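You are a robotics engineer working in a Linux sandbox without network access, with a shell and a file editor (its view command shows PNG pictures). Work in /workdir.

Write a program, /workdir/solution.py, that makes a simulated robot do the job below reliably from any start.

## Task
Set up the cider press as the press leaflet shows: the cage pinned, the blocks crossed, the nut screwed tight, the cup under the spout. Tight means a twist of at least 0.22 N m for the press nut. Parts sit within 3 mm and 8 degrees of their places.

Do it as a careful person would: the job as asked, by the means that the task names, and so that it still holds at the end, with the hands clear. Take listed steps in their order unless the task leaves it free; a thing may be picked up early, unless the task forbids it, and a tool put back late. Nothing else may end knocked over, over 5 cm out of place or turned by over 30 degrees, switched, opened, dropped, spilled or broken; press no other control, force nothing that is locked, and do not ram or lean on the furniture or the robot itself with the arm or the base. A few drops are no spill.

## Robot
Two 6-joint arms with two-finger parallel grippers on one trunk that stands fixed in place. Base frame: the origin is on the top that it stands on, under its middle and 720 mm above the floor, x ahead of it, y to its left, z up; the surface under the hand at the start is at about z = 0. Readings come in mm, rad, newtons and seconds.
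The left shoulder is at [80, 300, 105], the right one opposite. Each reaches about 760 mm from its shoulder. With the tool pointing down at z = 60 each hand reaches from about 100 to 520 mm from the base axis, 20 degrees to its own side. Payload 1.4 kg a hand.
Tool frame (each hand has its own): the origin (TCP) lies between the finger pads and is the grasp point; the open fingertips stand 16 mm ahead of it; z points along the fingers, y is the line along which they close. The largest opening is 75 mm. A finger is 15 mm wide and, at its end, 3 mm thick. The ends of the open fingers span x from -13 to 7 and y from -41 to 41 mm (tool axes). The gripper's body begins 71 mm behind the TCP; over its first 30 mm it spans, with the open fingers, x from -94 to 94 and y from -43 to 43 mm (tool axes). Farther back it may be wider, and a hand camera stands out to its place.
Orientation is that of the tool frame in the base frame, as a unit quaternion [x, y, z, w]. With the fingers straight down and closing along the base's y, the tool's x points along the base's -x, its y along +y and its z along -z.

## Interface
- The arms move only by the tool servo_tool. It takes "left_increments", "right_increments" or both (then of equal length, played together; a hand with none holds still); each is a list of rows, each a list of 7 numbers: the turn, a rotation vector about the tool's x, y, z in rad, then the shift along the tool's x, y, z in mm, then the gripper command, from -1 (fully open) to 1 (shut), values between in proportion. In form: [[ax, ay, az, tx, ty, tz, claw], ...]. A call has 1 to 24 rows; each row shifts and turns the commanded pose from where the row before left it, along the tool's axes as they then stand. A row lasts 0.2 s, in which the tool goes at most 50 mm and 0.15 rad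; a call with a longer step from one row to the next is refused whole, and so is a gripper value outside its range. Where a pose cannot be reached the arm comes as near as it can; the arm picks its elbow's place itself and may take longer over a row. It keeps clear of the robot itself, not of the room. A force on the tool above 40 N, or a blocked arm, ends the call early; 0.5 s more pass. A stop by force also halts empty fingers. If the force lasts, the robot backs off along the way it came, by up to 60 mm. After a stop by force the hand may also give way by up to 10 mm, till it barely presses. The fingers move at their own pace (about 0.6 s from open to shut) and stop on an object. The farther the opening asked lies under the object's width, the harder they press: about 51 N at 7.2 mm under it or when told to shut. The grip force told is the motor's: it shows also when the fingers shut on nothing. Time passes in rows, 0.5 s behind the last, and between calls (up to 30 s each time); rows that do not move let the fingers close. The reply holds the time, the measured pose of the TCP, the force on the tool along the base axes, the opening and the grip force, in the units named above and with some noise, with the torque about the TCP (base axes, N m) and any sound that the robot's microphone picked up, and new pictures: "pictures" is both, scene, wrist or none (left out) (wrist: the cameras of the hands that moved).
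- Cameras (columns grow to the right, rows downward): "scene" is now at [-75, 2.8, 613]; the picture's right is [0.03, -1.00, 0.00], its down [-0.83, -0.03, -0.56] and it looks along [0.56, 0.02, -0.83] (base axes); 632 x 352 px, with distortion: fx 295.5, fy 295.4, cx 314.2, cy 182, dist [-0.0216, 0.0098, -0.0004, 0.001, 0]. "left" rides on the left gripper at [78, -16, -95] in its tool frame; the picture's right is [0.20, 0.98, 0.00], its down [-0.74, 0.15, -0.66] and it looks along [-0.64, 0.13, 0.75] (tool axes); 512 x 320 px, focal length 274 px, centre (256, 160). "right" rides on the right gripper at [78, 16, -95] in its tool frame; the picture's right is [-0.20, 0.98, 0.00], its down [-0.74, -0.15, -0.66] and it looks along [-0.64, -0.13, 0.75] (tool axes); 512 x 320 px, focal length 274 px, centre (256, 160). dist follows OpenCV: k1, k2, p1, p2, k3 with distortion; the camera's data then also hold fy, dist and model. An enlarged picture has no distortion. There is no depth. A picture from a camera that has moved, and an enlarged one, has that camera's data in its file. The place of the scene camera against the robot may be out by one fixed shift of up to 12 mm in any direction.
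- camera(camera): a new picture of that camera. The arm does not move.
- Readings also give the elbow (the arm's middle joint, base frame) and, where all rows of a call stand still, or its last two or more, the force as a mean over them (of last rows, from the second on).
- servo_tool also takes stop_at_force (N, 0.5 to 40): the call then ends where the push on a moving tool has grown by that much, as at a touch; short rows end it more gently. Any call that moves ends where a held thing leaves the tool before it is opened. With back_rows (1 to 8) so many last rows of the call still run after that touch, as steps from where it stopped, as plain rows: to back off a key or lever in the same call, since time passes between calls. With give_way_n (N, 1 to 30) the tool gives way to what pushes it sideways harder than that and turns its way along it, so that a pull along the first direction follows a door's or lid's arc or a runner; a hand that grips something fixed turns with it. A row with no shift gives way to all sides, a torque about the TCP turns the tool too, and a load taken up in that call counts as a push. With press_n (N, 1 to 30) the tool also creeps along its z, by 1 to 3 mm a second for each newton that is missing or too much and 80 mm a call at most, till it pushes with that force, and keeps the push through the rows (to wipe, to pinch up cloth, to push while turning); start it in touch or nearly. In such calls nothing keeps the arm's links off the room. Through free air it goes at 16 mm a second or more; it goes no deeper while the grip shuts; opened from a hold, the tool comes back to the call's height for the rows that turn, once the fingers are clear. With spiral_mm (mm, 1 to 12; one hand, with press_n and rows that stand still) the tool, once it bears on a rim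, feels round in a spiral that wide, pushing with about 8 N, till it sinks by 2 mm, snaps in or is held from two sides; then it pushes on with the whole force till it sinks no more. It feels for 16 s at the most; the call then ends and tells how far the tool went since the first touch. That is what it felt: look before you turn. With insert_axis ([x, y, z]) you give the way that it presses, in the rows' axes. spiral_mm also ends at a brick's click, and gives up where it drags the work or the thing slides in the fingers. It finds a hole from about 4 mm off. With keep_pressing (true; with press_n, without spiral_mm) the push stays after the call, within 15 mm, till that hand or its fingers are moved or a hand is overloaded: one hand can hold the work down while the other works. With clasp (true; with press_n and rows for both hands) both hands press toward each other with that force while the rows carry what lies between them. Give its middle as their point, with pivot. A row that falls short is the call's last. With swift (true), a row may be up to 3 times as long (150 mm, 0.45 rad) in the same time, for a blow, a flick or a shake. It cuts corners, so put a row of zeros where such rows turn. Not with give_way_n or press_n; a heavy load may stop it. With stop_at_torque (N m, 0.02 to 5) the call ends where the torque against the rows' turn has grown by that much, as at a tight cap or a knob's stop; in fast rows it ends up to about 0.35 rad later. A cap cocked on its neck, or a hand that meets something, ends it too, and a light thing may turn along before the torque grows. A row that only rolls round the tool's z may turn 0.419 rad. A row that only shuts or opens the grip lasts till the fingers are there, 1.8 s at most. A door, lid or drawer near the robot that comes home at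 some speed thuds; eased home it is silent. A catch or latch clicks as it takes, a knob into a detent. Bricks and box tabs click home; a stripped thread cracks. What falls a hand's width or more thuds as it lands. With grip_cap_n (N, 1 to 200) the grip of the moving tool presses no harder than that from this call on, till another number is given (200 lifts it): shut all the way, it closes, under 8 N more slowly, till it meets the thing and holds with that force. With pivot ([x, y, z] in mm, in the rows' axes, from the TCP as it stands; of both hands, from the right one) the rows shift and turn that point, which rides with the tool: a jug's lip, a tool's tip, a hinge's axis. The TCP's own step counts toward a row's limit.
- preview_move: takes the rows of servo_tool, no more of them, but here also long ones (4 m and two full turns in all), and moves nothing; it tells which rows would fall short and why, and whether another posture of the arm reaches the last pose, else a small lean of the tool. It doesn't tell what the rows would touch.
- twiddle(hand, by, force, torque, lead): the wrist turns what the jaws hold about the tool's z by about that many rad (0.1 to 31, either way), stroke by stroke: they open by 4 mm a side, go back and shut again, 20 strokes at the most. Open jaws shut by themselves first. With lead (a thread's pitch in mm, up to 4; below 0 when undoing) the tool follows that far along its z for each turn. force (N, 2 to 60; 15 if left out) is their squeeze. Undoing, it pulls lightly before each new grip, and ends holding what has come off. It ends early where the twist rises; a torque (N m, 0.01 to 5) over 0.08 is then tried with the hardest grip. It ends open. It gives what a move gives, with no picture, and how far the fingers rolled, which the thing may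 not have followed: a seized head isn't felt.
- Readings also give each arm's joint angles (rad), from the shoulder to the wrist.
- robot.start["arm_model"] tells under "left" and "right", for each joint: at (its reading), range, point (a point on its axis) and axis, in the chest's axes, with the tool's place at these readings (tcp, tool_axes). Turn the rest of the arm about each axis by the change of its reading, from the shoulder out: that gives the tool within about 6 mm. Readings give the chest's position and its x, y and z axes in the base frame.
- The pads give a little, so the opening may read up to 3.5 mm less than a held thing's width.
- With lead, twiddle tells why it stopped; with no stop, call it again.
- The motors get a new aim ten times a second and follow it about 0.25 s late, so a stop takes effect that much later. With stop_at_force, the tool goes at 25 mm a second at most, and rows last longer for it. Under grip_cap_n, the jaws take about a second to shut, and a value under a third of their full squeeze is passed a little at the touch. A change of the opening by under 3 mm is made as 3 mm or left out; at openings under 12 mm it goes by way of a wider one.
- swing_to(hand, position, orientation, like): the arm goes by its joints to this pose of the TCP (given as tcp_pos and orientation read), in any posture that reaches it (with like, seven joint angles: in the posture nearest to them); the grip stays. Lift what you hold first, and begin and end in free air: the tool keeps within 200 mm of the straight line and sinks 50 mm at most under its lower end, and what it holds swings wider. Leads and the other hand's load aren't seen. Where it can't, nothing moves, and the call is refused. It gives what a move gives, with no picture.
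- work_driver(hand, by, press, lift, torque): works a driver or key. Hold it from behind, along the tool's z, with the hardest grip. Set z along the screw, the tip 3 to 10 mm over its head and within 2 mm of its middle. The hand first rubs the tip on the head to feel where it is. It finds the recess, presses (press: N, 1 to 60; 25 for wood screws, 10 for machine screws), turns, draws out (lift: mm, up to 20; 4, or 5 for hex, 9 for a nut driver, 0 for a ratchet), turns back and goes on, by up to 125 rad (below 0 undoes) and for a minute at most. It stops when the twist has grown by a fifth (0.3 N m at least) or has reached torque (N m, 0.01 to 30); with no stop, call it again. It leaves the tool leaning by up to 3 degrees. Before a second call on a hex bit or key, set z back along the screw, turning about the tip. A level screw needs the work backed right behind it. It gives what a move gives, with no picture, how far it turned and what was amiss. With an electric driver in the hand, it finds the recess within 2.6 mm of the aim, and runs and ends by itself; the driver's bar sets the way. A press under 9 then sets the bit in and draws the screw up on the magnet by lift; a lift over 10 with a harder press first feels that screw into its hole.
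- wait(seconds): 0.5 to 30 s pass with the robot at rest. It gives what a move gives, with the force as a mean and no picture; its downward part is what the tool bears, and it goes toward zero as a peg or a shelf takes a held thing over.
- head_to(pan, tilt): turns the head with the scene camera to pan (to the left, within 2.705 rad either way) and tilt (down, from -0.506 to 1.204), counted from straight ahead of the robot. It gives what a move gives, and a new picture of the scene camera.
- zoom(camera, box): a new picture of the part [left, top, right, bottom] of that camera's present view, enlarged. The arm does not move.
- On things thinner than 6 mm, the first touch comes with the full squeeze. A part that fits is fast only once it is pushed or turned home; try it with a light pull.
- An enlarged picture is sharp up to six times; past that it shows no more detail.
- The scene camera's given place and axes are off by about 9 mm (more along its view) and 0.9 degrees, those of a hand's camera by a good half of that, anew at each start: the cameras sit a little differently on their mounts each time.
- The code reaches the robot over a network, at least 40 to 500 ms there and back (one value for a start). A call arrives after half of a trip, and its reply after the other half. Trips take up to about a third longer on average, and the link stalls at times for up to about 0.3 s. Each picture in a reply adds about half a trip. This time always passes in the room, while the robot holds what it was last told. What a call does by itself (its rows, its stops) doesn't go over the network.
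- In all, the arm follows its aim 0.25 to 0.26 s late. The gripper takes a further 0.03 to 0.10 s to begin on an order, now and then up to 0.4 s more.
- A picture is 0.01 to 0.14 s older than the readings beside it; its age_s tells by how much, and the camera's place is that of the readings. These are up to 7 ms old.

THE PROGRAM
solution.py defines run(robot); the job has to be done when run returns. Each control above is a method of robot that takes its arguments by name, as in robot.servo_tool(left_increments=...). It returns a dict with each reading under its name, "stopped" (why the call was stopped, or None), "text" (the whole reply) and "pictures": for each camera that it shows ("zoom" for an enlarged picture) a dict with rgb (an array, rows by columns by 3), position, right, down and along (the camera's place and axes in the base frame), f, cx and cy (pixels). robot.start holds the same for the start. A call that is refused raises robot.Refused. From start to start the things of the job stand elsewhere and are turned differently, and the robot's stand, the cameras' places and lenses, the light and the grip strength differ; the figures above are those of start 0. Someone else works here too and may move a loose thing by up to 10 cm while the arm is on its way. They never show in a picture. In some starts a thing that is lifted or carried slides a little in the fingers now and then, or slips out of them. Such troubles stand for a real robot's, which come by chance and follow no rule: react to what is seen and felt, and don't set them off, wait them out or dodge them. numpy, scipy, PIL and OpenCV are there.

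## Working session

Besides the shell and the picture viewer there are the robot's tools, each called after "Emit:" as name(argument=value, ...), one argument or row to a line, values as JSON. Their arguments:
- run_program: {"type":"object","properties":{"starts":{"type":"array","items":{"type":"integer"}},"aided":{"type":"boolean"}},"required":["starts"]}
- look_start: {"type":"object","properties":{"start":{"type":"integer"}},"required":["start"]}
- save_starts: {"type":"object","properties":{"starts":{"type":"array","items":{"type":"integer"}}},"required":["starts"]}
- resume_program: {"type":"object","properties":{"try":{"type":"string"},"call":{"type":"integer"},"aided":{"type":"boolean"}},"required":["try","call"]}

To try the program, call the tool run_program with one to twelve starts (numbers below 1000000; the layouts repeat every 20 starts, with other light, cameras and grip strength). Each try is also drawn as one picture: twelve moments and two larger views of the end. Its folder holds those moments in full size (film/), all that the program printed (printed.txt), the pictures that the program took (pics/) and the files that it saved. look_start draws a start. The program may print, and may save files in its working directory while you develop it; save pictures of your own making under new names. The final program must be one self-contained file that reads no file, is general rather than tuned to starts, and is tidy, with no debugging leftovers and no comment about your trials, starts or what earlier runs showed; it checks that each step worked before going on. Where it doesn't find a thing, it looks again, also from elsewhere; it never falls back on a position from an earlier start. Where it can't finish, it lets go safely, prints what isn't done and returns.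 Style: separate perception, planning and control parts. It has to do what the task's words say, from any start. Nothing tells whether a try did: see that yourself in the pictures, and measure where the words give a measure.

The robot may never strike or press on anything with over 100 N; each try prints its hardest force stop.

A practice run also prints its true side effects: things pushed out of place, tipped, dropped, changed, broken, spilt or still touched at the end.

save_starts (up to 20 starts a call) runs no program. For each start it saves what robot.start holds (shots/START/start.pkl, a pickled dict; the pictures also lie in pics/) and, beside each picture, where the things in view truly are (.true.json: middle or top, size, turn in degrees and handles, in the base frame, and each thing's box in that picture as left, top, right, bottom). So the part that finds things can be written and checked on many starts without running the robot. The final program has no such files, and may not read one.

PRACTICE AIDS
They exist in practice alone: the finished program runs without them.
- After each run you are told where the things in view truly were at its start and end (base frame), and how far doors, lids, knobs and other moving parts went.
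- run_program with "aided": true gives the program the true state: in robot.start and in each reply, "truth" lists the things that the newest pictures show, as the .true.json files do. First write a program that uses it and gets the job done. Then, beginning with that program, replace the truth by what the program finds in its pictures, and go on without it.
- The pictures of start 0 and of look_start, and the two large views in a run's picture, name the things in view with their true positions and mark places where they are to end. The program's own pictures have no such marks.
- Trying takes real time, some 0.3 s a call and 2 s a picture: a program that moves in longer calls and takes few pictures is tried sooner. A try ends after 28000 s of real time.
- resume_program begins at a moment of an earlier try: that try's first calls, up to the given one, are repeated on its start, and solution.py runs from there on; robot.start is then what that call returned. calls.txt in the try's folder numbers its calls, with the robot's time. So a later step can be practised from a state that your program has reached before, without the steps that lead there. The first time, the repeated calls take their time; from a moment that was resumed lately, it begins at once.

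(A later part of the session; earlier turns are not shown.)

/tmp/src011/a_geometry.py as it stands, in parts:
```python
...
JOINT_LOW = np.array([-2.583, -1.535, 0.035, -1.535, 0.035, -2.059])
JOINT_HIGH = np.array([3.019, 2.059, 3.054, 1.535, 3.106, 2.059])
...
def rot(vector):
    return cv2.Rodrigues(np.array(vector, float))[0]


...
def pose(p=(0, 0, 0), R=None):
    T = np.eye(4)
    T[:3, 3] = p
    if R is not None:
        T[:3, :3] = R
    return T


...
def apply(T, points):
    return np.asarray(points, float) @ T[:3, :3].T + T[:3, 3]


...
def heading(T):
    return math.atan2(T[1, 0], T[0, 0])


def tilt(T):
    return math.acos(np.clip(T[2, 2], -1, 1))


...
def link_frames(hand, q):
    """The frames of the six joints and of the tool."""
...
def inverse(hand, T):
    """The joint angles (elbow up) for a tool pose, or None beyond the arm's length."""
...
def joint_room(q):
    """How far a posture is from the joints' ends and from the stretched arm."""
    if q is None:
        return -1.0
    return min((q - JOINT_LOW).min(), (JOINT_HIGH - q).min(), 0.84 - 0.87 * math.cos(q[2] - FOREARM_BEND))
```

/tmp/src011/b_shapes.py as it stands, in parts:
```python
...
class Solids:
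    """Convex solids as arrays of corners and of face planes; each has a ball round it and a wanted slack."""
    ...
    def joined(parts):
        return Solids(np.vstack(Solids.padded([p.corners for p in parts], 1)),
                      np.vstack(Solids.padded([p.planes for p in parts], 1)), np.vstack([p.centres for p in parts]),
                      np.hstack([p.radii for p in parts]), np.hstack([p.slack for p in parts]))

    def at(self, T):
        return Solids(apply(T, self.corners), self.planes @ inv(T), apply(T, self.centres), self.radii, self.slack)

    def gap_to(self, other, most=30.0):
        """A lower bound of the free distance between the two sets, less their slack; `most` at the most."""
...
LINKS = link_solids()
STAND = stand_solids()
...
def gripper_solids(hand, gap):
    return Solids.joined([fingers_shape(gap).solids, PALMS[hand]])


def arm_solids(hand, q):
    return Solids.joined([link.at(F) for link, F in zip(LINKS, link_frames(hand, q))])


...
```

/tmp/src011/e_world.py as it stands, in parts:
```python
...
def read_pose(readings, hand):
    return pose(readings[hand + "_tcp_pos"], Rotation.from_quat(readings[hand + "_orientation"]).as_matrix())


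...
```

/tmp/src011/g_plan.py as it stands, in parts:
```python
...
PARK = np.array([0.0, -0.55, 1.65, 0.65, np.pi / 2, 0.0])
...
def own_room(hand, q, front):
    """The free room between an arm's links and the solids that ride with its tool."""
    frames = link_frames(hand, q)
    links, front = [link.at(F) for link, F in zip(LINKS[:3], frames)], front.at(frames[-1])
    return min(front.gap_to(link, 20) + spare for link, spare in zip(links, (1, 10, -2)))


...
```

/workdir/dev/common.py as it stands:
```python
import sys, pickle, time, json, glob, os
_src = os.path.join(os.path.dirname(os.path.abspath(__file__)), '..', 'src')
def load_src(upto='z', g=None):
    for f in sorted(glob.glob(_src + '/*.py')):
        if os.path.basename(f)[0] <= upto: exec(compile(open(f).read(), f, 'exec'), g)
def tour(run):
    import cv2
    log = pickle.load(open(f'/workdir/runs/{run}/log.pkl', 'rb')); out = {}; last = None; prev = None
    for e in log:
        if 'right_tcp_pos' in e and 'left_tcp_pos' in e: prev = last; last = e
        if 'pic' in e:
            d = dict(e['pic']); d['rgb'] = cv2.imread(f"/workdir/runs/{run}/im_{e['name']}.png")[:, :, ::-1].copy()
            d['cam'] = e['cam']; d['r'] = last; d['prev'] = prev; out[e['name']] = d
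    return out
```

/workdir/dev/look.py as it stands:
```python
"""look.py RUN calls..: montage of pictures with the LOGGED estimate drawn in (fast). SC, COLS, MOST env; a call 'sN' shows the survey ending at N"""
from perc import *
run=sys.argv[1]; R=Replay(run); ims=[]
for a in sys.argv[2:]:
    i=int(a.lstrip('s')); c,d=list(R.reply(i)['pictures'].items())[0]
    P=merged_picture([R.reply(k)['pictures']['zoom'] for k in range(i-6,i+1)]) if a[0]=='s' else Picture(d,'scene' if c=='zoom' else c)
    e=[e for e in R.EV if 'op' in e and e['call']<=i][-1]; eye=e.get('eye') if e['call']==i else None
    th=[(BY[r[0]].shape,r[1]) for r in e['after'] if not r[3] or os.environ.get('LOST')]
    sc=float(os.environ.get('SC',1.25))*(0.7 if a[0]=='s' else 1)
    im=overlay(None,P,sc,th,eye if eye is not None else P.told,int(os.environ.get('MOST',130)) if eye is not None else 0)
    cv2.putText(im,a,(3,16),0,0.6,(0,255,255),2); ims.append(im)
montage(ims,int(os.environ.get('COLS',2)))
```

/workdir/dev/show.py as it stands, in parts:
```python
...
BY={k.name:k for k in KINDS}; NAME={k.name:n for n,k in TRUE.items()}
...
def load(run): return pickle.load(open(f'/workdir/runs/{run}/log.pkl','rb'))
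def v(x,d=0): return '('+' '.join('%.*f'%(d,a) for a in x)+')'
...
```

```bash
cd /workdir && cat > tmp/q5.py <<'E'
import pickle,glob,numpy as np
np.set_printoptions(precision=2,suppress=True,linewidth=200)
good={'scene':[], 'hand':[]}
for f in sorted(glob.glob('tmp/alias_*.pkl')):
    rows,doubts=pickle.load(open(f,'rb'))
    for i,c,k,h,sh,m,mk,n,err in rows:
        d=max(m[1:])-m[0]; j=1+np.argmax(m[1:])
        if d>0.0: print(f[-6:-4],i,c[0],k,'*'*h,'sh %.2f'%sh,np.array(m),np.array(mk),n,None if err is None else np.round(err))
        else: good['scene' if c=='scene' else 'hand'].append((d,mk[j]-mk[0]))
    print(f[-6:-4],'doubts>2.5:',[(i,c[0],round(d,1)) for i,c,d,fo in doubts if d>2.5 and i>22])
    print('   unseen:',[(i,c[0],n[:4],round(sh,2)) for i,c,d,fo in doubts for n,s,sh,h in fo[-1:] if not s and not h])
for k,x in good.items(): print(k,len(x),np.quantile(np.array(x),[0.1,0.5,0.9,0.97],axis=0).T)
E
python3 tmp/q5.py | cut -c1-260
```

```text
20 39 l low * sh 0.38 [0.66 0.6  0.68] [0.72 0.16 0.35] [177, 195, 169] [4. 2. 0.]
20 42 l low * sh 0.39 [0.64 0.6  0.66] [0.82 0.52 0.35] [167, 200, 170] [ 3. -2.  3.]
20 69 l low  sh 0.27 [0.6  0.53 0.61] [0.79 0.12 0.35] [162, 163, 163] [ 3. -3. -0.]
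20 74 r low  sh 0.29 [0.58 0.53 0.59] [0.78 0.16 0.86] [159, 148, 156] [-2. -2.  0.]
20 98 l low  sh 0.25 [0.61 0.6  0.63] [0.35 0.25 0.25] [149, 146, 158] [-1. -2. -1.]
20 121 l low * sh 0.30 [0.68 0.65 0.68] [0.35 0.17 0.35] [172, 164, 175] [-2. -2. -0.]
20 126 l low * sh 0.30 [0.66 0.65 0.68] [0.35 0.07 0.35] [174, 167, 177] [-1. -2. -0.]
20 194 s low  sh 0.91 [0.49 0.51 0.44] [0.3  0.3  0.17] [276, 272, 292] [-8. -5. -2.]
20 212 s low  sh 0.56 [0.45 0.47 0.39] [0.26 0.56 0.09] [167, 153, 160] [-11.  -5.   2.]
20 215 s low  sh 0.42 [0.49 0.52 0.49] [0.72 0.4  0.35] [131, 133, 132] [-11.  -5.   2.]
20 218 s low  sh 0.37 [0.55 0.56 0.52] [0.35 0.32 0.35] [114, 118, 121] [-10.  -5.   2.]
20 223 l low  sh 0.16 [0.43 0.45 0.41] [0.8  0.42 0.28] [163, 162, 153] [-10.  -5.   2.]
20 224 s low  sh 0.33 [0.55 0.56 0.54] [0.56 0.45 0.35] [100, 99, 99] [-10.  -5.   2.]
20 224 s hig * sh 0.13 [0.51 0.54 0.  ] [0.54 0.35 0.2 ] [40, 39, 10] [-1. -2.  1.]
20 226 l low  sh 0.17 [0.44 0.44 0.43] [0.81 0.36 0.19] [184, 178, 167] [-10.  -5.   2.]
20 232 s low  sh 0.50 [0.48 0.5  0.45] [0.47 0.35 0.62] [153, 128, 140] [-10.  -5.   2.]
20 238 l low  sh 0.29 [0.47 0.47 0.55] [0.35 0.51 0.35] [163, 167, 165] [-9. -5. -0.]
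20 244 l low * sh 0.28 [0.55 0.48 0.56] [0.35 0.19 0.35] [184, 192, 175] [-7. -3.  3.]
20 258 r low  sh 0.46 [0.55 0.57 0.52] [0.35 0.88 0.38] [163, 166, 156] [-12.  -8.   1.]
20 260 r low  sh 0.40 [0.54 0.6  0.47] [0.35 0.82 0.42] [136, 147, 139] [-13.  -8.   2.]
20 279 s hig  sh 0.19 [0.53 0.65 0.51] [0.63 0.77 0.35] [60, 81, 24] [5. 2. 7.]
20 283 s hig  sh 0.16 [0.58 0.63 0.67] [0.67 0.66 0.35] [49, 81, 25] [5. 2. 7.]
20 286 s hig  sh 0.33 [0.73 0.66 0.74] [0.35 0.79 0.35] [101, 129, 105] [5. 2. 6.]
20 290 s hig  sh 0.17 [0.58 0.62 0.56] [0.63 0.67 0.35] [54, 71, 28] [5. 2. 7.]
20 294 s hig  sh 0.15 [0.57 0.63 0.62] [0.62 0.67 0.35] [48, 81, 20] [5. 2. 7.]
20 296 r low * sh 0.48 [0.48 0.52 0.4 ] [0.48 0.2  0.26] [159, 158, 152] [-17.   7.  -3.]
20 297 s hig  sh 0.35 [0.72 0.68 0.73] [0.35 0.73 0.35] [108, 128, 109] [5. 2. 7.]
20 doubts>2.5: [(32, 'l', 7.1), (74, 'r', 7.0)]
   unseen: []
21 32 l low * sh 0.30 [0.65 0.59 0.67] [0.78 0.02 0.35] [126, 148, 127] [5. 6. 1.]
21 47 l low * sh 0.29 [0.68 0.63 0.69] [0.93 0.23 0.35] [125, 142, 129] [ 7.  2. -0.]
21 50 l low * sh 0.29 [0.68 0.63 0.68] [0.92 0.26 0.35] [126, 142, 126] [7. 2. 0.]
21 54 l low * sh 0.29 [0.67 0.63 0.68] [0.92 0.21 0.35] [124, 141, 130] [8. 2. 0.]
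21 64 l low * sh 0.29 [0.67 0.64 0.68] [0.93 0.19 0.35] [125, 141, 128] [ 7.  3. -0.]
21 90 l hig * sh 0.47 [0.67 0.69 0.63] [0.35 0.35 0.25] [163, 155, 183] [ 5.  5. -0.]
21 141 r hig  sh 0.33 [0.71 0.69 0.71] [0.66 0.5  0.35] [163, 163, 141] [ 7.  3. -0.]
21 161 r low  sh 0.01 [0.6  0.63 0.  ] [0.35 0.35 0.35] [40, 69, 12] [ 5.  2. -0.]
21 162 s low  sh 0.16 [0.71 0.73 0.68] [0.76 0.35 0.35] [138, 130, 118] [ 5.  2. -0.]
21 167 r hig  sh 0.09 [0.7  0.69 0.73] [0.62 0.68 0.35] [150, 146, 129] [ 6.  3. -0.]
21 168 s low  sh 0.22 [0.7  0.71 0.68] [0.82 0.35 0.35] [145, 137, 136] [ 5.  2. -0.]
21 170 r hig  sh 0.11 [0.74 0.74 0.76] [0.55 0.69 0.35] [139, 136, 120] [ 6.  3. -0.]
21 171 s low  sh 0.25 [0.71 0.72 0.7 ] [0.9  0.35 0.35] [152, 144, 151] [ 6.  2. -0.]
21 174 r low  sh 0.02 [0.64 0.67 0.58] [0.35 0.35 0.35] [71, 96, 40] [ 6.  2. -0.]
21 174 r hig  sh 0.04 [0.74 0.62 0.75] [0.49 0.54 0.35] [132, 115, 114] [ 6.  3. -0.]
21 175 s low  sh 0.25 [0.7  0.71 0.69] [0.82 0.35 0.35] [145, 142, 145] [ 6.  2. -0.]
21 197 r hig  sh 0.66 [0.65 0.65 0.67] [0.7  0.54 0.57] [208, 199, 186] [ 6.  3. -0.]
21 229 r low  sh 0.09 [0.6  0.6  0.61] [0.35 0.35 0.35] [82, 72, 101] [ 6.  1. -0.]
21 229 r hig  sh 0.08 [0.66 0.67 0.67] [0.35 0.35 0.35] [92, 109, 77] [ 5.  3. -0.]
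21 230 s low  sh 0.25 [0.7  0.72 0.71] [0.35 0.35 0.35] [116, 102, 140] [ 6.  1. -0.]
21 230 s hig  sh 0.19 [0.79 0.77 0.8 ] [0.35 0.35 0.35] [114, 135, 98] [ 5.  3. -0.]
21 233 r hig  sh 0.09 [0.66 0.65 0.66] [0.35 0.35 0.35] [81, 97, 69] [ 5.  2. -0.]
21 234 s low  sh 0.26 [0.72 0.7  0.73] [0.35 0.35 0.35] [125, 106, 145] [ 6.  1. -0.]
21 237 s low  sh 0.43 [0.69 0.73 0.71] [0.35 0.35 0.35] [154, 140, 172] [ 6.  1. -0.]
21 241 s low  sh 0.55 [0.73 0.72 0.73] [0.35 0.35 0.35] [190, 169, 200] [ 6.  1. -1.]
21 243 r low  sh 0.19 [0.6  0.59 0.62] [0.35 0.35 0.35] [115, 111, 131] [ 6.  1. -1.]
21 246 r low  sh 0.19 [0.6  0.61 0.61] [0.35 0.35 0.35] [114, 99, 127] [ 6.  1. -1.]
21 247 s low  sh 0.60 [0.71 0.72 0.72] [0.35 0.35 0.35] [205, 179, 213] [ 6.  1. -1.]
21 251 r low  sh 0.16 [0.58 0.59 0.55] [0.35 0.35 0.67] [116, 108, 134] [ 6.  1. -1.]
21 252 s low  sh 0.64 [0.71 0.73 0.72] [0.35 0.35 0.35] [221, 205, 217] [ 5.  1. -1.]
21 doubts>2.5: [(25, 'l', 6.6), (35, 'l', 4.1), (100, 'r', 3.9)]
   unseen: []
25 31 l low * sh 0.35 [0.75 0.72 0.75] [0.92 0.27 0.35] [182, 203, 161] [-15.  11.   0.]
25 35 l low * sh 0.35 [0.74 0.71 0.76] [0.79 0.33 0.35] [184, 199, 163] [-5.  9.  1.]
25 40 l low * sh 0.35 [0.72 0.68 0.73] [0.73 0.36 0.35] [184, 201, 162] [-4.  7.  1.]
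25 44 l low * sh 0.35 [0.7  0.67 0.71] [0.82 0.29 0.35] [183, 203, 164] [-3.  7.  1.]
25 119 r hig * sh 0.36 [0.73 0.74 0.73] [0.67 0.8  0.35] [152, 149, 153] [-4.  7.  0.]
25 127 r low  sh 0.20 [0.71 0.72 0.63] [0.35 0.35 0.42] [140, 124, 145] [-6.  6. -0.]
25 134 r hig  sh 0.32 [0.72 0.73 0.7 ] [0.77 0.64 0.4 ] [141, 131, 145] [-5.  6.  0.]
25 138 r hig * sh 0.34 [0.73 0.75 0.69] [0.89 0.79 0.48] [149, 137, 143] [-5.  6.  0.]
25 139 r hig * sh 0.33 [0.73 0.75 0.69] [0.89 0.79 0.42] [149, 138, 142] [-5.  6.  0.]
25 142 r low  sh 0.10 [0.7  0.71 0.61] [0.9  0.35 0.34] [74, 77, 67] [-6.  6. -0.]
25 146 r low  sh 0.10 [0.68 0.72 0.62] [0.35 0.35 0.36] [73, 57, 65] [-6.  6. -0.]
25 196 r low  sh 0.05 [0.71 0.71 0.7 ] [0.84 0.35 0.35] [127, 120, 134] [-6.  4. -0.]
25 200 r low  sh 0.01 [0.69 0.71 0.6 ] [0.35 0.35 0.35] [39, 69, 14] [-6.  4. -0.]
25 200 r hig  sh 0.02 [0.73 0.51 0.73] [0.73 0.57 0.35] [90, 72, 97] [-5.  6.  0.]
25 215 r hig  sh 0.48 [0.7  0.67 0.71] [0.67 0.4  0.35] [162, 162, 152] [-5.  5.  0.]
25 218 r hig  sh 0.49 [0.71 0.67 0.72] [0.73 0.45 0.35] [162, 161, 148] [-5.  5.  0.]
25 228 s hig  sh 0.14 [0.54 0.53 0.72] [0.62 0.39 0.35] [54, 81, 18] [-5.  5. -0.]
25 doubts>2.5: [(25, 'l', 4.9), (35, 'l', 3.3), (92, 'r', 3.4)]
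   unseen: []
26 25 l low  sh 0.28 [0.73 0.61 0.74] [0.35 0.08 0.35] [188, 215, 170] [10. -0. -0.]
26 36 l low * sh 0.37 [0.74 0.67 0.75] [0.91 0.72 0.35] [160, 179, 152] [ 8. -1.  8.]
26 39 l low * sh 0.36 [0.75 0.69 0.75] [0.91 0.7  0.35] [159, 179, 156] [6. 0. 8.]
26 51 l low * sh 0.36 [0.73 0.64 0.74] [0.83 0.18 0.35] [153, 167, 152] [ 6. -2.  4.]
26 58 l low * sh 0.36 [0.75 0.67 0.76] [0.79 0.01 0.35] [151, 166, 151] [ 6. -2.  3.]
26 84 r low * sh 0.47 [0.69 0.67 0.7 ] [0.93 0.12 0.35] [160, 159, 148] [ 7. -2.  1.]
26 112 l low  sh 0.06 [0.62 0.52 0.65] [0.64 0.35 0.63] [126, 113, 40] [ 6. -2.  0.]
26 113 s low  sh 0.40 [0.64 0.68 0.52] [0.69 0.49 0.29] [116, 81, 152] [ 6. -2.  1.]
26 116 l low  sh 0.06 [0.61 0.49 0.62] [0.67 0.35 0.74] [129, 126, 38] [ 6. -2.  1.]
26 117 s low  sh 0.39 [0.63 0.7  0.51] [0.69 0.56 0.25] [116, 84, 156] [ 6. -2.  1.]
26 124 s low  sh 0.29 [0.66 0.68 0.53] [0.69 0.36 0.4 ] [87, 56, 125] [ 7. -3.  1.]
26 124 s hig * sh 0.18 [0.64 0.44 0.65] [0.63 0.25 0.51] [55, 67, 20] [ 6. -1.  1.]
26 133 s low  sh 0.25 [0.59 0.66 0.53] [0.65 0.33 0.45] [73, 54, 97] [ 7. -3.  1.]
26 139 s hig * sh 0.15 [0.61 0.51 0.69] [0.53 0.55 0.35] [43, 51, 16] [ 6. -1.  1.]
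26 142 s hig * sh 0.14 [0.63 0.54 0.67] [0.57 0.63 0.35] [43, 54, 16] [ 7. -2.  0.]
26 146 s low  sh 0.25 [0.63 0.65 0.62] [0.62 0.48 0.48] [75, 54, 91] [ 7. -3.  0.]
26 146 s hig * sh 0.14 [0.57 0.6  0.55] [0.54 0.54 0.35] [41, 47, 15] [ 7. -1.  0.]
26 150 s hig * sh 0.14 [0.5  0.6  0.56] [0.49 0.57 0.35] [40, 45, 15] [ 7. -1. -0.]
26 177 r hig  sh 0.07 [0.72 0.63 0.72] [0.61 0.47 0.35] [143, 148, 113] [ 3. -3.  0.]
26 180 r low  sh 0.07 [0.65 0.63 0.66] [0.66 0.51 0.35] [123, 109, 133] [ 3. -4.  0.]
26 205 l low  sh 0.34 [0.73 0.75 0.68] [0.77 0.35 0.46] [130, 114, 137] [ 3. -4.  0.]
26 210 l low  sh 0.34 [0.73 0.75 0.7 ] [0.77 0.35 0.49] [129, 112, 134] [ 3. -4.  0.]
26 221 l low  sh 0.45 [0.73 0.74 0.7 ] [0.8  0.35 0.38] [160, 138, 153] [ 3. -3. -0.]
26 245 s low  sh 0.32 [0.69 0.75 0.73] [0.35 0.35 0.35] [117, 105, 129] [ 3. -4. -0.]
26 245 s hig  sh 0.22 [0.72 0.73 0.67] [0.35 0.35 0.24] [86, 95, 88] [ 3. -3. -0.]
26 248 s low  sh 0.46 [0.75 0.77 0.72] [0.35 0.35 0.35] [158, 136, 162] [ 3. -4. -0.]
26 doubts>2.5: [(25, 'l', 5.7), (36, 'l', 2.6), (75, 'r', 3.7)]
   unseen: []
30 25 l low  sh 0.28 [0.76 0.61 0.76] [0.88 0.17 0.35] [187, 205, 165] [-7.  2.  0.]
30 27 l low  sh 0.25 [0.74 0.62 0.75] [0.86 0.27 0.35] [161, 187, 142] [-7.  2. -0.]
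30 32 l low * sh 0.31 [0.71 0.66 0.74] [0.73 0.1  0.35] [150, 163, 143] [-6.  1. -0.]
30 35 l low * sh 0.32 [0.7  0.69 0.72] [0.91 0.35 0.35] [150, 166, 146] [-7. -0.  1.]
30 42 l low * sh 0.31 [0.71 0.66 0.71] [0.94 0.26 0.35] [147, 161, 146] [-6. -0.  1.]
30 49 l low * sh 0.31 [0.69 0.67 0.73] [0.94 0.17 0.35] [149, 150, 141] [-7. -0.  1.]
30 52 l low * sh 0.31 [0.7  0.65 0.71] [0.93 0.18 0.35] [148, 150, 143] [-7. -1.  0.]
30 57 l low * sh 0.31 [0.69 0.67 0.72] [0.35 0.16 0.35] [147, 147, 142] [-7. -1.  0.]
30 78 l hig * sh 0.48 [0.74 0.75 0.64] [0.35 0.35 0.13] [161, 156, 182] [-7.  1.  0.]
30 81 l hig * sh 0.47 [0.73 0.73 0.64] [0.35 0.35 0.27] [163, 156, 185] [-8.  2.  0.]
30 100 r hig * sh 0.44 [0.76 0.77 0.65] [0.84 0.77 0.48] [201, 178, 212] [-4.  1.  0.]
30 108 r hig * sh 0.37 [0.73 0.74 0.7 ] [0.91 0.81 0.35] [172, 159, 163] [-5.  0.  1.]
30 112 r low  sh 0.06 [0.69 0.71 0.58] [0.35 0.35 0.29] [68, 55, 56] [-6. -0. -0.]
30 112 r hig * sh 0.34 [0.73 0.74 0.71] [0.64 0.81 0.35] [156, 150, 150] [-6. -0.  0.]
30 116 r hig * sh 0.34 [0.74 0.75 0.72] [0.3  0.81 0.5 ] [153, 148, 145] [-6.  1.  0.]
30 121 r low  sh 0.16 [0.73 0.74 0.69] [0.35 0.35 0.39] [121, 109, 128] [-6.  0. -0.]
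30 138 r low  sh 0.00 [0.66 0.74 0.  ] [0.35 0.35 0.35] [16, 33, 0] [-6. -0. -0.]
30 146 r hig  sh 0.09 [0.74 0.65 0.75] [0.66 0.5  0.35] [161, 168, 136] [-6.  1.  0.]
30 149 r hig  sh 0.14 [0.77 0.74 0.78] [0.74 0.52 0.35] [162, 169, 140] [-6.  1.  0.]
30 153 r low  sh 0.01 [0.65 0.72 0.43] [0.35 0.35 0.63] [40, 90, 16] [-7. -0. -0.]
30 154 s low  sh 0.29 [0.73 0.73 0.71] [0.9  0.35 0.35] [151, 132, 153] [-6. -0. -0.]
30 167 r low  sh 0.43 [0.67 0.68 0.67] [0.35 0.35 0.35] [139, 128, 140] [-6.  0. -0.]
30 170 r low  sh 0.41 [0.67 0.67 0.69] [0.35 0.35 0.35] [132, 133, 133] [-6.  0. -0.]
30 180 r hig  sh 0.79 [0.68 0.69 0.62] [0.64 0.41 0.33] [197, 197, 173] [-6.  0. -0.]
30 202 r hig  sh 0.08 [0.72 0.73 0.73] [0.35 0.35 0.35] [97, 115, 87] [-5.  0. -0.]
30 203 s low  sh 0.26 [0.7  0.69 0.7 ] [0.35 0.35 0.35] [134, 118, 156] [-6. -1. -0.]
30 203 s hig  sh 0.17 [0.72 0.73 0.71] [0.35 0.35 0.35] [107, 120, 93] [-5.  0. -0.]
30 206 r low  sh 0.04 [0.67 0.67 0.68] [0.35 0.35 0.35] [55, 43, 67] [-6. -1. -0.]
30 207 s hig  sh 0.16 [0.71 0.7  0.71] [0.35 0.35 0.35] [94, 110, 82] [-5.  0. -0.]
30 209 r low  sh 0.05 [0.6  0.63 0.63] [0.35 0.35 0.35] [37, 30, 44] [-6. -1. -0.]
30 209 r hig  sh 0.08 [0.78 0.8  0.8 ] [0.35 0.35 0.35] [62, 74, 55] [-5.  0. -0.]
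30 210 s low  sh 0.44 [0.68 0.72 0.69] [0.35 0.35 0.35] [164, 148, 182] [-6. -1. -0.]
30 213 r hig  sh 0.13 [0.81 0.83 0.77] [0.35 0.35 0.49] [87, 96, 85] [-5.  0. -0.]
30 214 s low  sh 0.54 [0.7  0.71 0.71] [0.35 0.35 0.35] [186, 165, 189] [-6. -1. -0.]
30 218 r low  sh 0.16 [0.73 0.73 0.72] [0.35 0.35 0.54] [119, 107, 132] [-5. -1. -0.]
30 218 r hig  sh 0.16 [0.78 0.81 0.78] [0.67 0.35 0.67] [109, 117, 105] [-5.  0. -0.]
30 219 s low  sh 0.61 [0.7  0.71 0.69] [0.35 0.35 0.35] [207, 183, 221] [-6. -1. -0.]
30 219 s hig  sh 0.28 [0.71 0.73 0.65] [0.35 0.64 0.12] [95, 111, 90] [-5.  0. -0.]
30 222 r hig  sh 0.14 [0.75 0.77 0.75] [0.78 0.35 0.42] [109, 112, 100] [-5. -0. -0.]
30 223 s low  sh 0.61 [0.69 0.7  0.69] [0.35 0.35 0.35] [207, 180, 219] [-6. -1. -0.]
30 225 r hig  sh 0.15 [0.74 0.76 0.74] [0.73 0.35 0.44] [112, 115, 100] [-5. -0. -0.]
30 226 s low  sh 0.62 [0.67 0.69 0.68] [0.35 0.35 0.35] [209, 187, 219] [-6. -1. -0.]
30 226 s hig  sh 0.29 [0.7  0.73 0.67] [0.35 0.55 0.19] [96, 110, 93] [-5. -0. -0.]
30 229 r low  sh 0.18 [0.71 0.71 0.68] [0.35 0.35 0.68] [134, 120, 140] [-6. -1. -0.]
30 230 s low  sh 0.66 [0.69 0.71 0.68] [0.35 0.35 0.35] [221, 204, 218] [-6. -1. -0.]
30 doubts>2.5: [(25, 'l', 2.7), (90, 'r', 4.1)]
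   unseen: []
38 73 l low  sh 0.41 [0.69 0.58 0.72] [0.9  0.04 0.35] [232, 239, 216] [-5. 16.  2.]
38 87 l low * sh 0.40 [0.64 0.52 0.64] [0.91 0.15 0.71] [182, 196, 152] [-2. -1. -1.]
38 93 l low  sh 0.44 [0.66 0.51 0.66] [0.91 0.01 0.28] [227, 244, 204] [-2. -3. -1.]
38 97 r low  sh 0.55 [0.67 0.55 0.68] [0.92 0.07 0.73] [206, 227, 183] [-2. -2. -1.]
38 131 r low  sh 0.37 [0.63 0.57 0.63] [0.9  0.2  0.35] [136, 139, 136] [-4. -2. -0.]
38 136 l hig  sh 0.40 [0.66 0.67 0.56] [0.88 0.35 0.02] [217, 215, 234] [-3. 10. -1.]
38 144 l hig * sh 0.42 [0.69 0.71 0.61] [0.86 0.35 0.18] [167, 153, 185] [-3. 10.  1.]
38 146 l hig * sh 0.42 [0.66 0.67 0.58] [0.84 0.35 0.03] [164, 153, 185] [-4.  0.  1.]
38 149 l hig * sh 0.41 [0.67 0.69 0.58] [0.85 0.35 0.04] [167, 153, 182] [-3.  1.  0.]
38 170 r hig * sh 0.41 [0.66 0.68 0.54] [0.84 0.74 0.06] [187, 160, 206] [-3.  0.  1.]
38 177 r hig * sh 0.38 [0.69 0.7  0.64] [0.84 0.72 0.19] [174, 160, 177] [-4. -0. -0.]
38 181 r hig * sh 0.34 [0.68 0.7  0.68] [0.83 0.76 0.35] [161, 148, 150] [-4. -0.  0.]
38 188 r hig * sh 0.31 [0.69 0.7  0.67] [0.69 0.74 0.37] [144, 135, 138] [-4.  1.  0.]
38 193 r low  sh 0.16 [0.62 0.63 0.57] [0.35 0.35 0.26] [139, 124, 142] [-5. -1. -0.]
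38 221 r hig  sh 0.06 [0.72 0.61 0.73] [0.63 0.48 0.35] [163, 168, 131] [-5.  0. -0.]
38 224 r hig  sh 0.12 [0.72 0.69 0.73] [0.63 0.56 0.35] [160, 167, 141] [-5.  0. -0.]
38 225 s low  sh 0.23 [0.73 0.75 0.72] [0.35 0.35 0.35] [154, 125, 155] [-5. -1. -0.]
38 229 s low  sh 0.23 [0.75 0.76 0.73] [0.9  0.35 0.35] [155, 130, 158] [-5. -0. -0.]
38 244 r hig  sh 0.44 [0.68 0.66 0.69] [0.35 0.35 0.35] [155, 147, 145] [-4.  0. -0.]
38 247 r low  sh 0.37 [0.62 0.59 0.64] [0.35 0.35 0.35] [118, 110, 109] [-4. -0. -0.]
38 247 r hig  sh 0.45 [0.67 0.63 0.67] [0.35 0.43 0.35] [155, 147, 154] [-4.  0. -0.]
38 256 s hig  sh 0.12 [0.63 0.46 0.72] [0.71 0.4  0.35] [48, 74, 16] [-4.  0. -0.]
38 275 r low  sh 0.03 [0.64 0.64 0.63] [0.35 0.35 0.35] [45, 36, 42] [-4.  1. -0.]
38 276 s low  sh 0.25 [0.71 0.72 0.73] [0.35 0.35 0.35] [126, 107, 147] [-4.  1. -0.]
38 279 r low  sh 0.03 [0.47 0.47 0.49] [0.35 0.35 0.35] [27, 26, 33] [-4.  0. -0.]
38 280 s low  sh 0.43 [0.73 0.73 0.73] [0.35 0.35 0.35] [158, 145, 174] [-4.  0. -0.]
38 283 r low  sh 0.12 [0.58 0.58 0.59] [0.35 0.35 0.35] [96, 88, 111] [-4.  0. -0.]
38 283 r hig  sh 0.14 [0.73 0.75 0.71] [0.35 0.35 0.24] [108, 116, 104] [-4.  1. -0.]
38 284 s low  sh 0.54 [0.73 0.74 0.74] [0.35 0.35 0.35] [189, 168, 192] [-4.  0. -0.]
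38 286 r hig  sh 0.15 [0.73 0.75 0.69] [0.35 0.35 0.21] [107, 112, 101] [-4.  1. -0.]
38 287 s low  sh 0.56 [0.73 0.73 0.72] [0.35 0.35 0.35] [195, 181, 206] [-4.  0. -0.]
38 287 s hig  sh 0.23 [0.74 0.76 0.65] [0.35 0.35 0.01] [86, 99, 85] [-4.  1. -0.]
38 292 r hig  sh 0.16 [0.69 0.7  0.69] [0.35 0.35 0.33] [117, 116, 97] [-4.  1. -1.]
38 293 s low  sh 0.57 [0.73 0.75 0.73] [0.35 0.35 0.35] [198, 177, 210] [-4.  0. -1.]
38 doubts>2.5: [(25, 'l', 5.0), (27, 'l', 5.2), (43, 'l', 5.5), (45, 'l', 5.7), (61, 'l', 4.9), (97, 'r', 6.5)]
   unseen: [(25, 'l', 'low-', np.float64(0.21)), (27, 'l', 'low-', np.float64(0.22)), (43, 'l', 'low-', np.float64(0.13)), (45, 'l', 'low-', np.float64(0.14))]
scene 365 [[-0.17 -0.06 -0.01 -0.  ]
 [-0.6  -0.36  0.    0.  ]]
hand 301 [[-0.17 -0.03 -0.01 -0.  ]
 [-0.57 -0.33  0.    0.16]]
```

```bash
cd /workdir && cat > tmp/q5.py <<'E'
import pickle,glob,numpy as np
np.set_printoptions(precision=2,suppress=True,linewidth=200)
A=[]
for f in sorted(glob.glob('tmp/alias_*.pkl')):
    if '20' in f: continue
    rows,doubts=pickle.load(open(f,'rb'))
    for i,c,k,h,sh,m,mk,n,err in rows:
        for j in (1,2): A.append((c=='scene',k=='low',sh,m[0],m[0]-m[j],mk[0]-mk[j],mk[0],mk[j],m[0]*n[0]-m[j]*n[j],n[0],n[j]))
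A=np.array(A,float)
for sc in (1,0):
  for lo,hi in ((0.8,1.1),(0.65,0.8),(0.5,0.65),(0.3,0.5)):
    B=A[(A[:,0]==sc)&(A[:,2]>=lo)&(A[:,2]<hi)]
    if len(B): print(sc,lo,len(B),'match',np.quantile(B[:,3],[0,0.1,0.5]),'dm',np.quantile(B[:,4],[0,0.1,0.5]),'dmark',np.quantile(B[:,5],[0,0.1,0.5]),'comb',np.quantile(B[:,4]+0.2*B[:,5],[0,0.1,0.5]))
E
python3 tmp/q5.py; export OMP_NUM_THREADS=1;  python3 dev/show.py 011_start20 84 132 | grep -v "^ *[0-9]* t" | cut -c1-150 | grep -v "zoom $" | sed -n '1,12p;36,60p'
```

```text
1 0.8 130 match [0.64 0.66 0.71] dm [0.01 0.03 0.05] dmark [0.16 0.28 0.4 ] comb [0.08 0.09 0.13]
1 0.65 98 match [0.65 0.66 0.69] dm [-0.01  0.03  0.06] dmark [0.   0.21 0.36] comb [-0.01  0.09  0.13]
1 0.5 142 match [0.62 0.66 0.7 ] dm [-0.02 -0.    0.06] dmark [-0.36  0.    0.39] comb [-0.04 -0.01  0.13]
1 0.3 124 match [0.57 0.63 0.71] dm [-0.07  0.01  0.1 ] dmark [-0.15  0.    0.34] comb [-0.06  0.    0.16]
0 0.8 20 match [0.62 0.67 0.7 ] dm [0.   0.01 0.06] dmark [0.15 0.21 0.38] comb [0.03 0.07 0.14]
0 0.65 32 match [0.65 0.65 0.69] dm [-0.02  0.01  0.05] dmark [0.13 0.17 0.31] comb [0.01 0.04 0.1 ]
0 0.5 68 match [0.6  0.65 0.69] dm [-0.    0.03  0.06] dmark [-0.17  0.07  0.42] comb [0.03 0.05 0.14]
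0 0.3 310 match [0.58 0.64 0.71] dm [-0.04 -0.01  0.04] dmark [-0.51 -0.    0.4 ] comb [-0.12  0.    0.12]
 93>review 
 94 zoom pres (3.1 -3.4 0.5) 
 94>make_room 
 94>do low-eyed cage half
 94>take low-eyed half left 0.9
 96 camera low- (13.6 -5.5 -0.5)
 98 camera low- (13.5 -5.4 -0.8)
105 camera low-* (14.1 -5.3 0.7) t2/1
 105>lower 
107 camera pres (2.7 -3.1 0.5) low-* (14.7 -1.4 0.3) t1/1
108 zoom pres (2.7 -3.1 0.5) low-* (14.4 -1.8 -0.0) t1/1
112 camera pres (2.6 -3.1 0.5) low-* (13.9 -1.8 0.0)
```

```bash
cd /workdir && export OMP_NUM_THREADS=1;  python3 dev/show.py 011_start20 | cut -c1-400; python3 dev/show.py 011_start20 240 246 | cut -c1-130;  python3 dev/show.py 011_start20 295 312 | grep -v "zoom $" | cut -c1-130; ls runs/011_start20/film
```

```text
 0>begin  20!begin arm was stopped on its way 20>recover  30>make_room 
30>do low-eyed cage half 30>take low-eyed half left 0.9 39>lower  72>make_room 
72>do low-eyed cage half 72>adjust low-eyed cage half low-eyed half 72>take low-eyed half right 0.4 82>lower  82!lower low-eyed half cannot be put down as it is held 82>recover  83!withdraw low-eyed half slipped out of fingers 83>recover  94>make_room 
94>do low-eyed cage half 94>take low-eyed half left 0.9 105>lower 
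134>do high-eyed cage half 134>take high-eyed half left 2.4 144>lower  167!lower high-eyed half does not go into its place 167>recover  168!withdraw arm was stopped on its way 168>recover  169!withdraw arm was stopped on its way 169>recover  170>set_down high-eyed half 170>lower 
194>do high-eyed cage half 194>take high-eyed half left 2.5 204>lower  234>make_room 
234>do low-eyed cage half 234>take low-eyed half left 0.9 244>lower  245!lower low-eyed half slipped out of fingers 245>recover  256>make_room 
256>do low-eyed cage half 256>take low-eyed half right 1.0 265>lower  298!lower low-eyed half slipped out of fingers 298>recover  309>make_room 
309>do low-eyed cage half 309>look_again low-eyed half 309>look_for low-eyed half 318!do no low-eyed half is found within reach 318>recover  328>make_room 
328>do low-eyed cage half 328>look_again low-eyed half 328>look_for low-eyed half 337!do no low-eyed half is found within reach 337>recover  347>leave 
240 t293 l n2 d2.4 (258.6 -15.9 135.6) F(2 -6 2) g26.0 
241 t294 l n2 d1.7 (259.2 -15.5 136.1) F(-0 0 -1) g26.0 
242 t295 l n1 d0.0 (258.4 -15.9 136.5) F(0 -0 -1) g9.9 grip_cap_=200.0 
243 t296 l n6 d35.2 (258.5 -14.6 168.6) F(-3 6 -7) g9.9 stop_at_f=None 
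244 camera low-* (2.7 -2.7 0.5)
 244>lower 
245 t300 l n16 d43.7 (252.2 -1.6 276.7) F(0 0 0) g0.0 STOP stopped in row 7 (left hand): the held thing left the tool; the command
 245!lower low-eyed half slipped out of fingers
 245>recover 
 245>withdraw left
246 t301 l n6 d32.3 (250.9 1.6 307.7) F(-0 -1 2) g0.0 
 246>withdraw right

295 t380 r n13 d51.2 (197.0 -43.2 180.9) F(-0 3 2) g9.2 stop_at_f=18.0 
296 camera pres (3.4 -2.2 0.7) high? (6.5 4.2 12.2) t3/0 low-* (-10.2 6.0 -4.6) t6/6
297 zoom pres (3.4 -2.3 0.7) high (6.4 3.5 11.4) t3/0 low-*? (-10.2 5.9 -4.6) t6/6
298 t383 r n12 d4.6 (193.6 -45.8 179.8) F(1 1 2) g0.0 STOP stopped in row 10 (right hand): the held thing left the tool; the comma
 298!lower low-eyed half slipped out of fingers
 298>recover 
 298>withdraw left
 298>withdraw right
299 t385 r n6 d35.1 (191.8 -48.0 214.4) F(-2 -2 -4) g0.0 
300 t388 r n13 d384.2 (346.3 -306.2 403.1) F(0 1 -2) g0.0 
 308>review 
309 zoom pres (3.3 -2.5 0.8)
 309>make_room 
 309>do low-eyed cage half
 309>look_again low-eyed half
 309>look_for low-eyed half

00_0s.png
01_32s.png
02_50s.png
03_77s.png
04_101s.png
05_133s.png
06_169s.png
07_201s.png
08_252s.png
09_329s.png
10_388s.png
11_469s.png
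```

View /workdir/runs/011_start20/film.png

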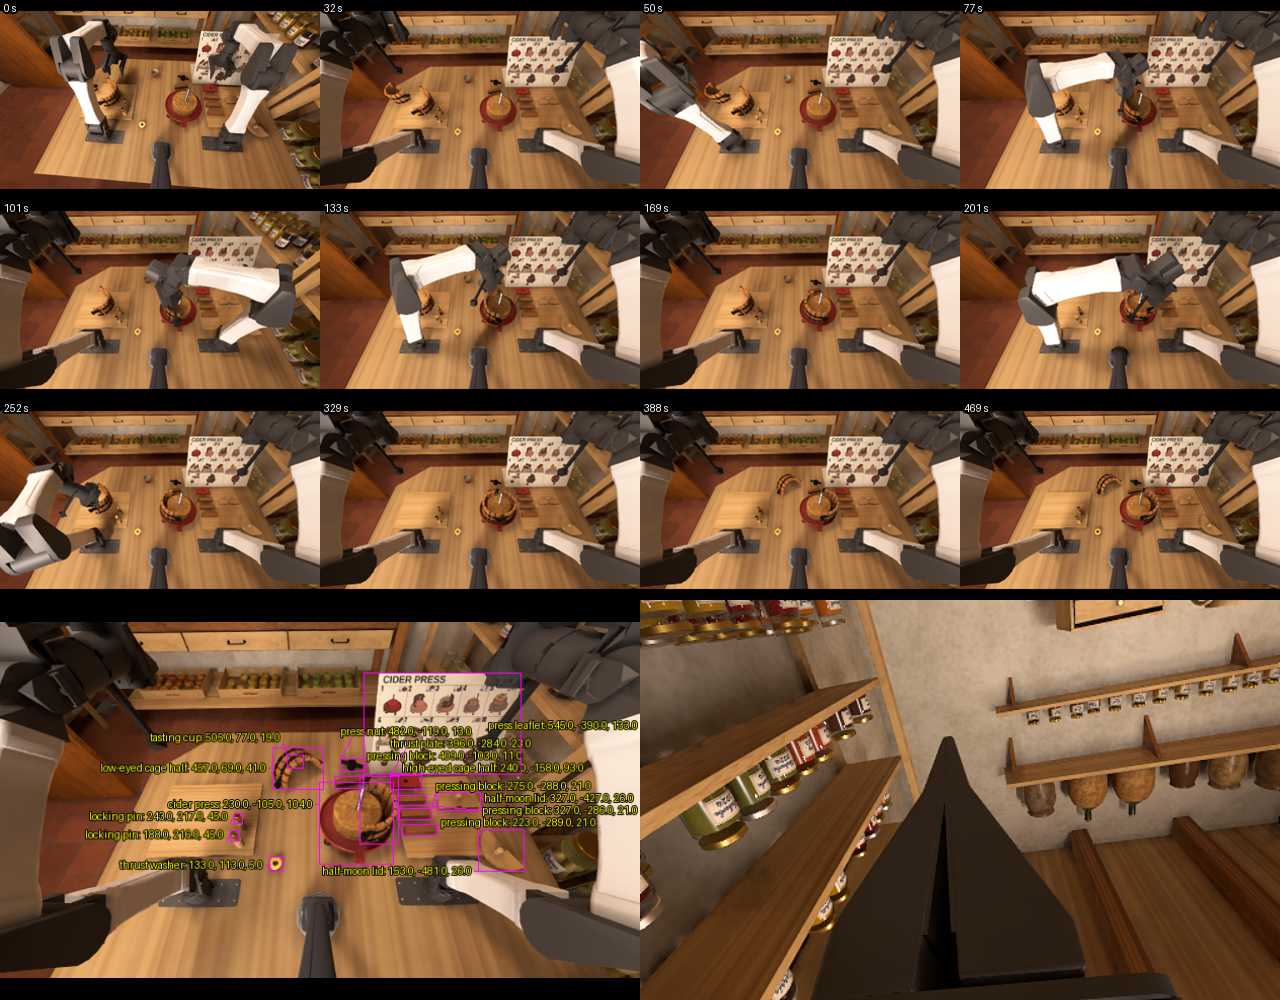

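```bash
cd /workdir && export OMP_NUM_THREADS=1;  cat > tmp/q6.py <<'E'
import sys; exec(open('/workdir/dev/show.py').read().split("if __name__")[0])
LOG,EV=load('011_start20')
for i in (306,308,316,345):
    print(i,[ (t['centre'],t.get('tilt'),t.get('turn')) for t in LOG[i][2].get('truth',[]) if 'low' in t['name']])
    e=[e for e in EV if e['tag']=='op' and e['call']<=i][-1]
    print('  ',[(n,v(apply(T,BY[n].shape.centre)),round(np.degrees(tilt(T))),round(np.degrees(heading(T))),lost) for n,T,h,lost,*_ in e['after'] if 'half' in n or n=='cup'])
for i in range(290,298): print(i,[ (t['centre'],t.get('tilt'),t.get('turn')) for t in LOG[i][2].get('truth',[]) if 'low' in t['name']])
E
python3 tmp/q6.py; COLS=2 SC=1.25 python3 dev/look.py 011_start20 s316 309 297 296
```

```text
306 [([457.0, 69.0, 41.0], 77, None)]
   [('high-eyed half', '(247 -156 104)', 3, -171, False), ('cup', '(510 73 15)', 1, 3, False)]
308 [([457.0, 69.0, 41.0], 77, None)]
   [('high-eyed half', '(248 -157 103)', 2, -171, False), ('low-eyed half', '(461 67 40)', 77, -54, False)]
316 [([457.0, 69.0, 41.0], 77, None)]
   [('high-eyed half', '(249 -158 101)', 2, -171, False), ('low-eyed half', '(461 67 40)', 77, -54, False)]
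345 [([457.0, 69.0, 41.0], 77, None)]
   [('high-eyed half', '(249 -158 100)', 1, -170, False), ('low-eyed half', '(461 68 39)', 77, -54, False)]
290 [([242.0, -86.0, 157.0], 8, None)]
291 [([243.0, -82.0, 158.0], 10, None)]
292 [([244.0, -81.0, 159.0], 10, None)]
293 [([244.0, -81.0, 159.0], 10, None)]
294 [([244.0, -81.0, 159.0], 10, None)]
295 [([260.0, -76.0, 128.0], 6, None)]
296 [([260.0, -76.0, 128.0], 6, None)]
297 [([260.0, -76.0, 128.0], 6, None)]
```

```bash
cd /workdir && export OMP_NUM_THREADS=1;  cat > tmp/q7.py <<'E'
import sys; exec(open('/workdir/dev/show.py').read().split("if __name__")[0])
np.set_printoptions(precision=2, suppress=True, linewidth=170)
for run,i,h,gap in (('011_start20',20,'right',75),('011_start20',21,'right',75),('011_start26',680,'right',72)):
    LOG,EV=load(run)
    C=read_pose(next(c[2] for c in LOG[i-1::-1] if h+'_tcp_pos' in c[2]),h)
    print(run,i,'end',np.delete(LOG[i][2][h+'_joint angles'],2))
    for row in LOG[i][1][h+'_increments'][::1]:
        C=C@pose(row[3:6],rot(np.array(row[:3]))); q=inverse(h,C)
        fr=link_frames(h,q); g=gripper_solids(h,gap).at(fr[-1]); arm=arm_solids(h,q)
        print('  ',q,v(C[:3,3]),'room %.2f own %.1f'%(joint_room(q),own_room(h,q,gripper_solids(h,gap))),'stand %.0f %.0f'%(g.gap_to(STAND,60),Solids.joined([l.at(F) for l,F in zip(LINKS[1:],fr[1:])]).gap_to(STAND,60)),'other %.0f'%g.gap_to(arm_solids('left',PARK),60))
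print(JOINT_LOW,JOINT_HIGH)
E
python3 tmp/q7.py | cut -c1-120; grep -n "def joint_room" -A6 src/a_geometry.py;  grep -n "def braced" -A14 src/a_geometry.py
```

```text
011_start20 20 end [ 0.91 -0.4   1.82  1.52  1.65  0.46]
   [-0.87 -0.3   2.1   1.38  1.42 -1.93] (177 -464 117) room 0.13 own 18.0 stand 60 54 other 60
   [-0.85 -0.33  2.03  1.45  1.43 -1.9 ] (177 -460 139) room 0.08 own 18.0 stand 60 53 other 60
   [-0.6  -0.34  2.    1.46  1.46 -1.57] (199 -426 149) room 0.07 own 18.0 stand 60 53 other 60
   [-0.36 -0.35  1.97  1.48  1.49 -1.25] (213 -388 158) room 0.06 own 18.0 stand 60 52 other 60
   [-0.13 -0.36  1.94  1.49  1.52 -0.94] (219 -348 167) room 0.05 own 18.0 stand 60 52 other 60
   [ 0.09 -0.37  1.91  1.5   1.55 -0.63] (218 -308 175) room 0.04 own 18.0 stand 60 52 other 60
   [ 0.32 -0.38  1.88  1.51  1.58 -0.34] (209 -268 182) room 0.02 own 18.0 stand 60 51 other 60
   [ 0.53 -0.38  1.86  1.52  1.61 -0.05] (194 -231 190) room 0.01 own 18.0 stand 60 51 other 60
   [ 0.75 -0.39  1.83  1.53  1.64  0.25] (172 -196 197) room 0.00 own 18.0 stand 60 51 other 60
   [ 0.97 -0.4   1.8   1.54  1.67  0.54] (144 -166 204) room -0.01 own 18.0 stand 60 50 other 60
   [ 1.18 -0.41  1.78  1.56  1.7   0.83] (112 -142 212) room -0.02 own 18.0 stand 60 50 other 60
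   [ 1.27 -0.38  1.85  1.51  1.71  0.94] (99 -130 190) room 0.03 own 18.0 stand 60 51 other 60
   [ 1.27 -0.34  1.93  1.46  1.71  0.94] (100 -128 166) room 0.08 own 18.0 stand 60 53 other 60
   [ 1.27 -0.33  1.95  1.44  1.71  0.94] (100 -128 157) room 0.10 own 18.0 stand 60 53 other 60
011_start20 21 end [ 0.91 -0.41  1.82  1.52  1.65  0.46]
   [ 0.91 -0.4   1.81  1.53  1.65  0.46] (152 -172 202) room 0.00 own 18.0 stand 60 50 other 60
   [ 0.91 -0.41  1.78  1.55  1.65  0.46] (151 -172 210) room -0.01 own 18.0 stand 60 50 other 60
   [ 0.91 -0.42  1.76  1.56  1.65  0.46] (150 -173 218) room -0.03 own 18.0 stand 60 50 other 60
   [ 0.91 -0.47  1.79  1.55  1.65  0.46] (148 -177 216) room -0.01 own 18.0 stand 60 48 other 60
   [ 0.91 -0.5   1.82  1.53  1.65  0.46] (145 -180 215) room 0.00 own 18.0 stand 60 47 other 60
   [ 0.91 -0.52  1.82  1.53  1.65  0.46] (145 -181 214) room 0.01 own 18.0 stand 60 46 other 60
011_start26 680 end [ 1.51  0.78  0.99  1.36  1.54 -1.9 ]
   [ 1.51  0.77  0.99  1.36  1.54 -1.9 ] (125 172 66) room 0.16 own 18.0 stand 32 19 other 16
   [ 1.51  0.77  1.    1.35  1.54 -1.9 ] (125 172 64) room 0.16 own 18.0 stand 32 19 other 16
   [ 1.51  0.77  1.02  1.33  1.54 -1.9 ] (125 172 59) room 0.16 own 18.0 stand 32 19 other 16
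   [ 1.51  0.77  1.04  1.31  1.54 -1.9 ] (125 172 55) room 0.16 own 18.0 stand 28 19 other 16
   [ 1.51  0.77  1.06  1.29  1.54 -1.9 ] (126 172 50) room 0.16 own 18.0 stand 23 19 other 16
   [ 1.51  0.77  1.07  1.28  1.54 -1.9 ] (126 172 46) room 0.16 own 18.0 stand 20 19 other 16
   [ 1.51  0.77  1.08  1.27  1.54 -1.9 ] (126 172 43) room 0.16 own 18.0 stand 20 19 other 16
   [ 1.51  0.77  1.09  1.26  1.54 -1.9 ] (126 172 42) room 0.16 own 18.0 stand 20 19 other 16
[-2.58 -1.53  0.04 -1.53  0.04 -2.06] [3.02 2.06 3.05 1.53 3.11 2.06]
176:def joint_room(q):
177-    """How far a posture is from the joints' ends and from the stretched arm."""
178-    if q is None:
179-        return -1.0
180-    return min((q - JOINT_LOW).min(), (JOINT_HIGH - q).min(), 0.84 - 0.87 * math.cos(q[2] - FOREARM_BEND))
167:def braced(hand, T, weight, at):
168-    """The command that keeps the soft arm at a pose under a weight, which hangs at a point in tool axes."""
169-    q = inverse(hand, T) if weight else None
170-    if q is None:
171-        return T
172-    torques = weight * np.hstack([UP, np.cross(apply(T, at), UP)]) @ joint_twists(hand, link_frames(hand, q))
173-    return forward(hand, q + torques / STIFFNESS)
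174-
175-
176-def joint_room(q):
177-    """How far a posture is from the joints' ends and from the stretched arm."""
178-    if q is None:
179-        return -1.0
180-    return min((q - JOINT_LOW).min(), (JOINT_HIGH - q).min(), 0.84 - 0.87 * math.cos(q[2] - FOREARM_BEND))
```

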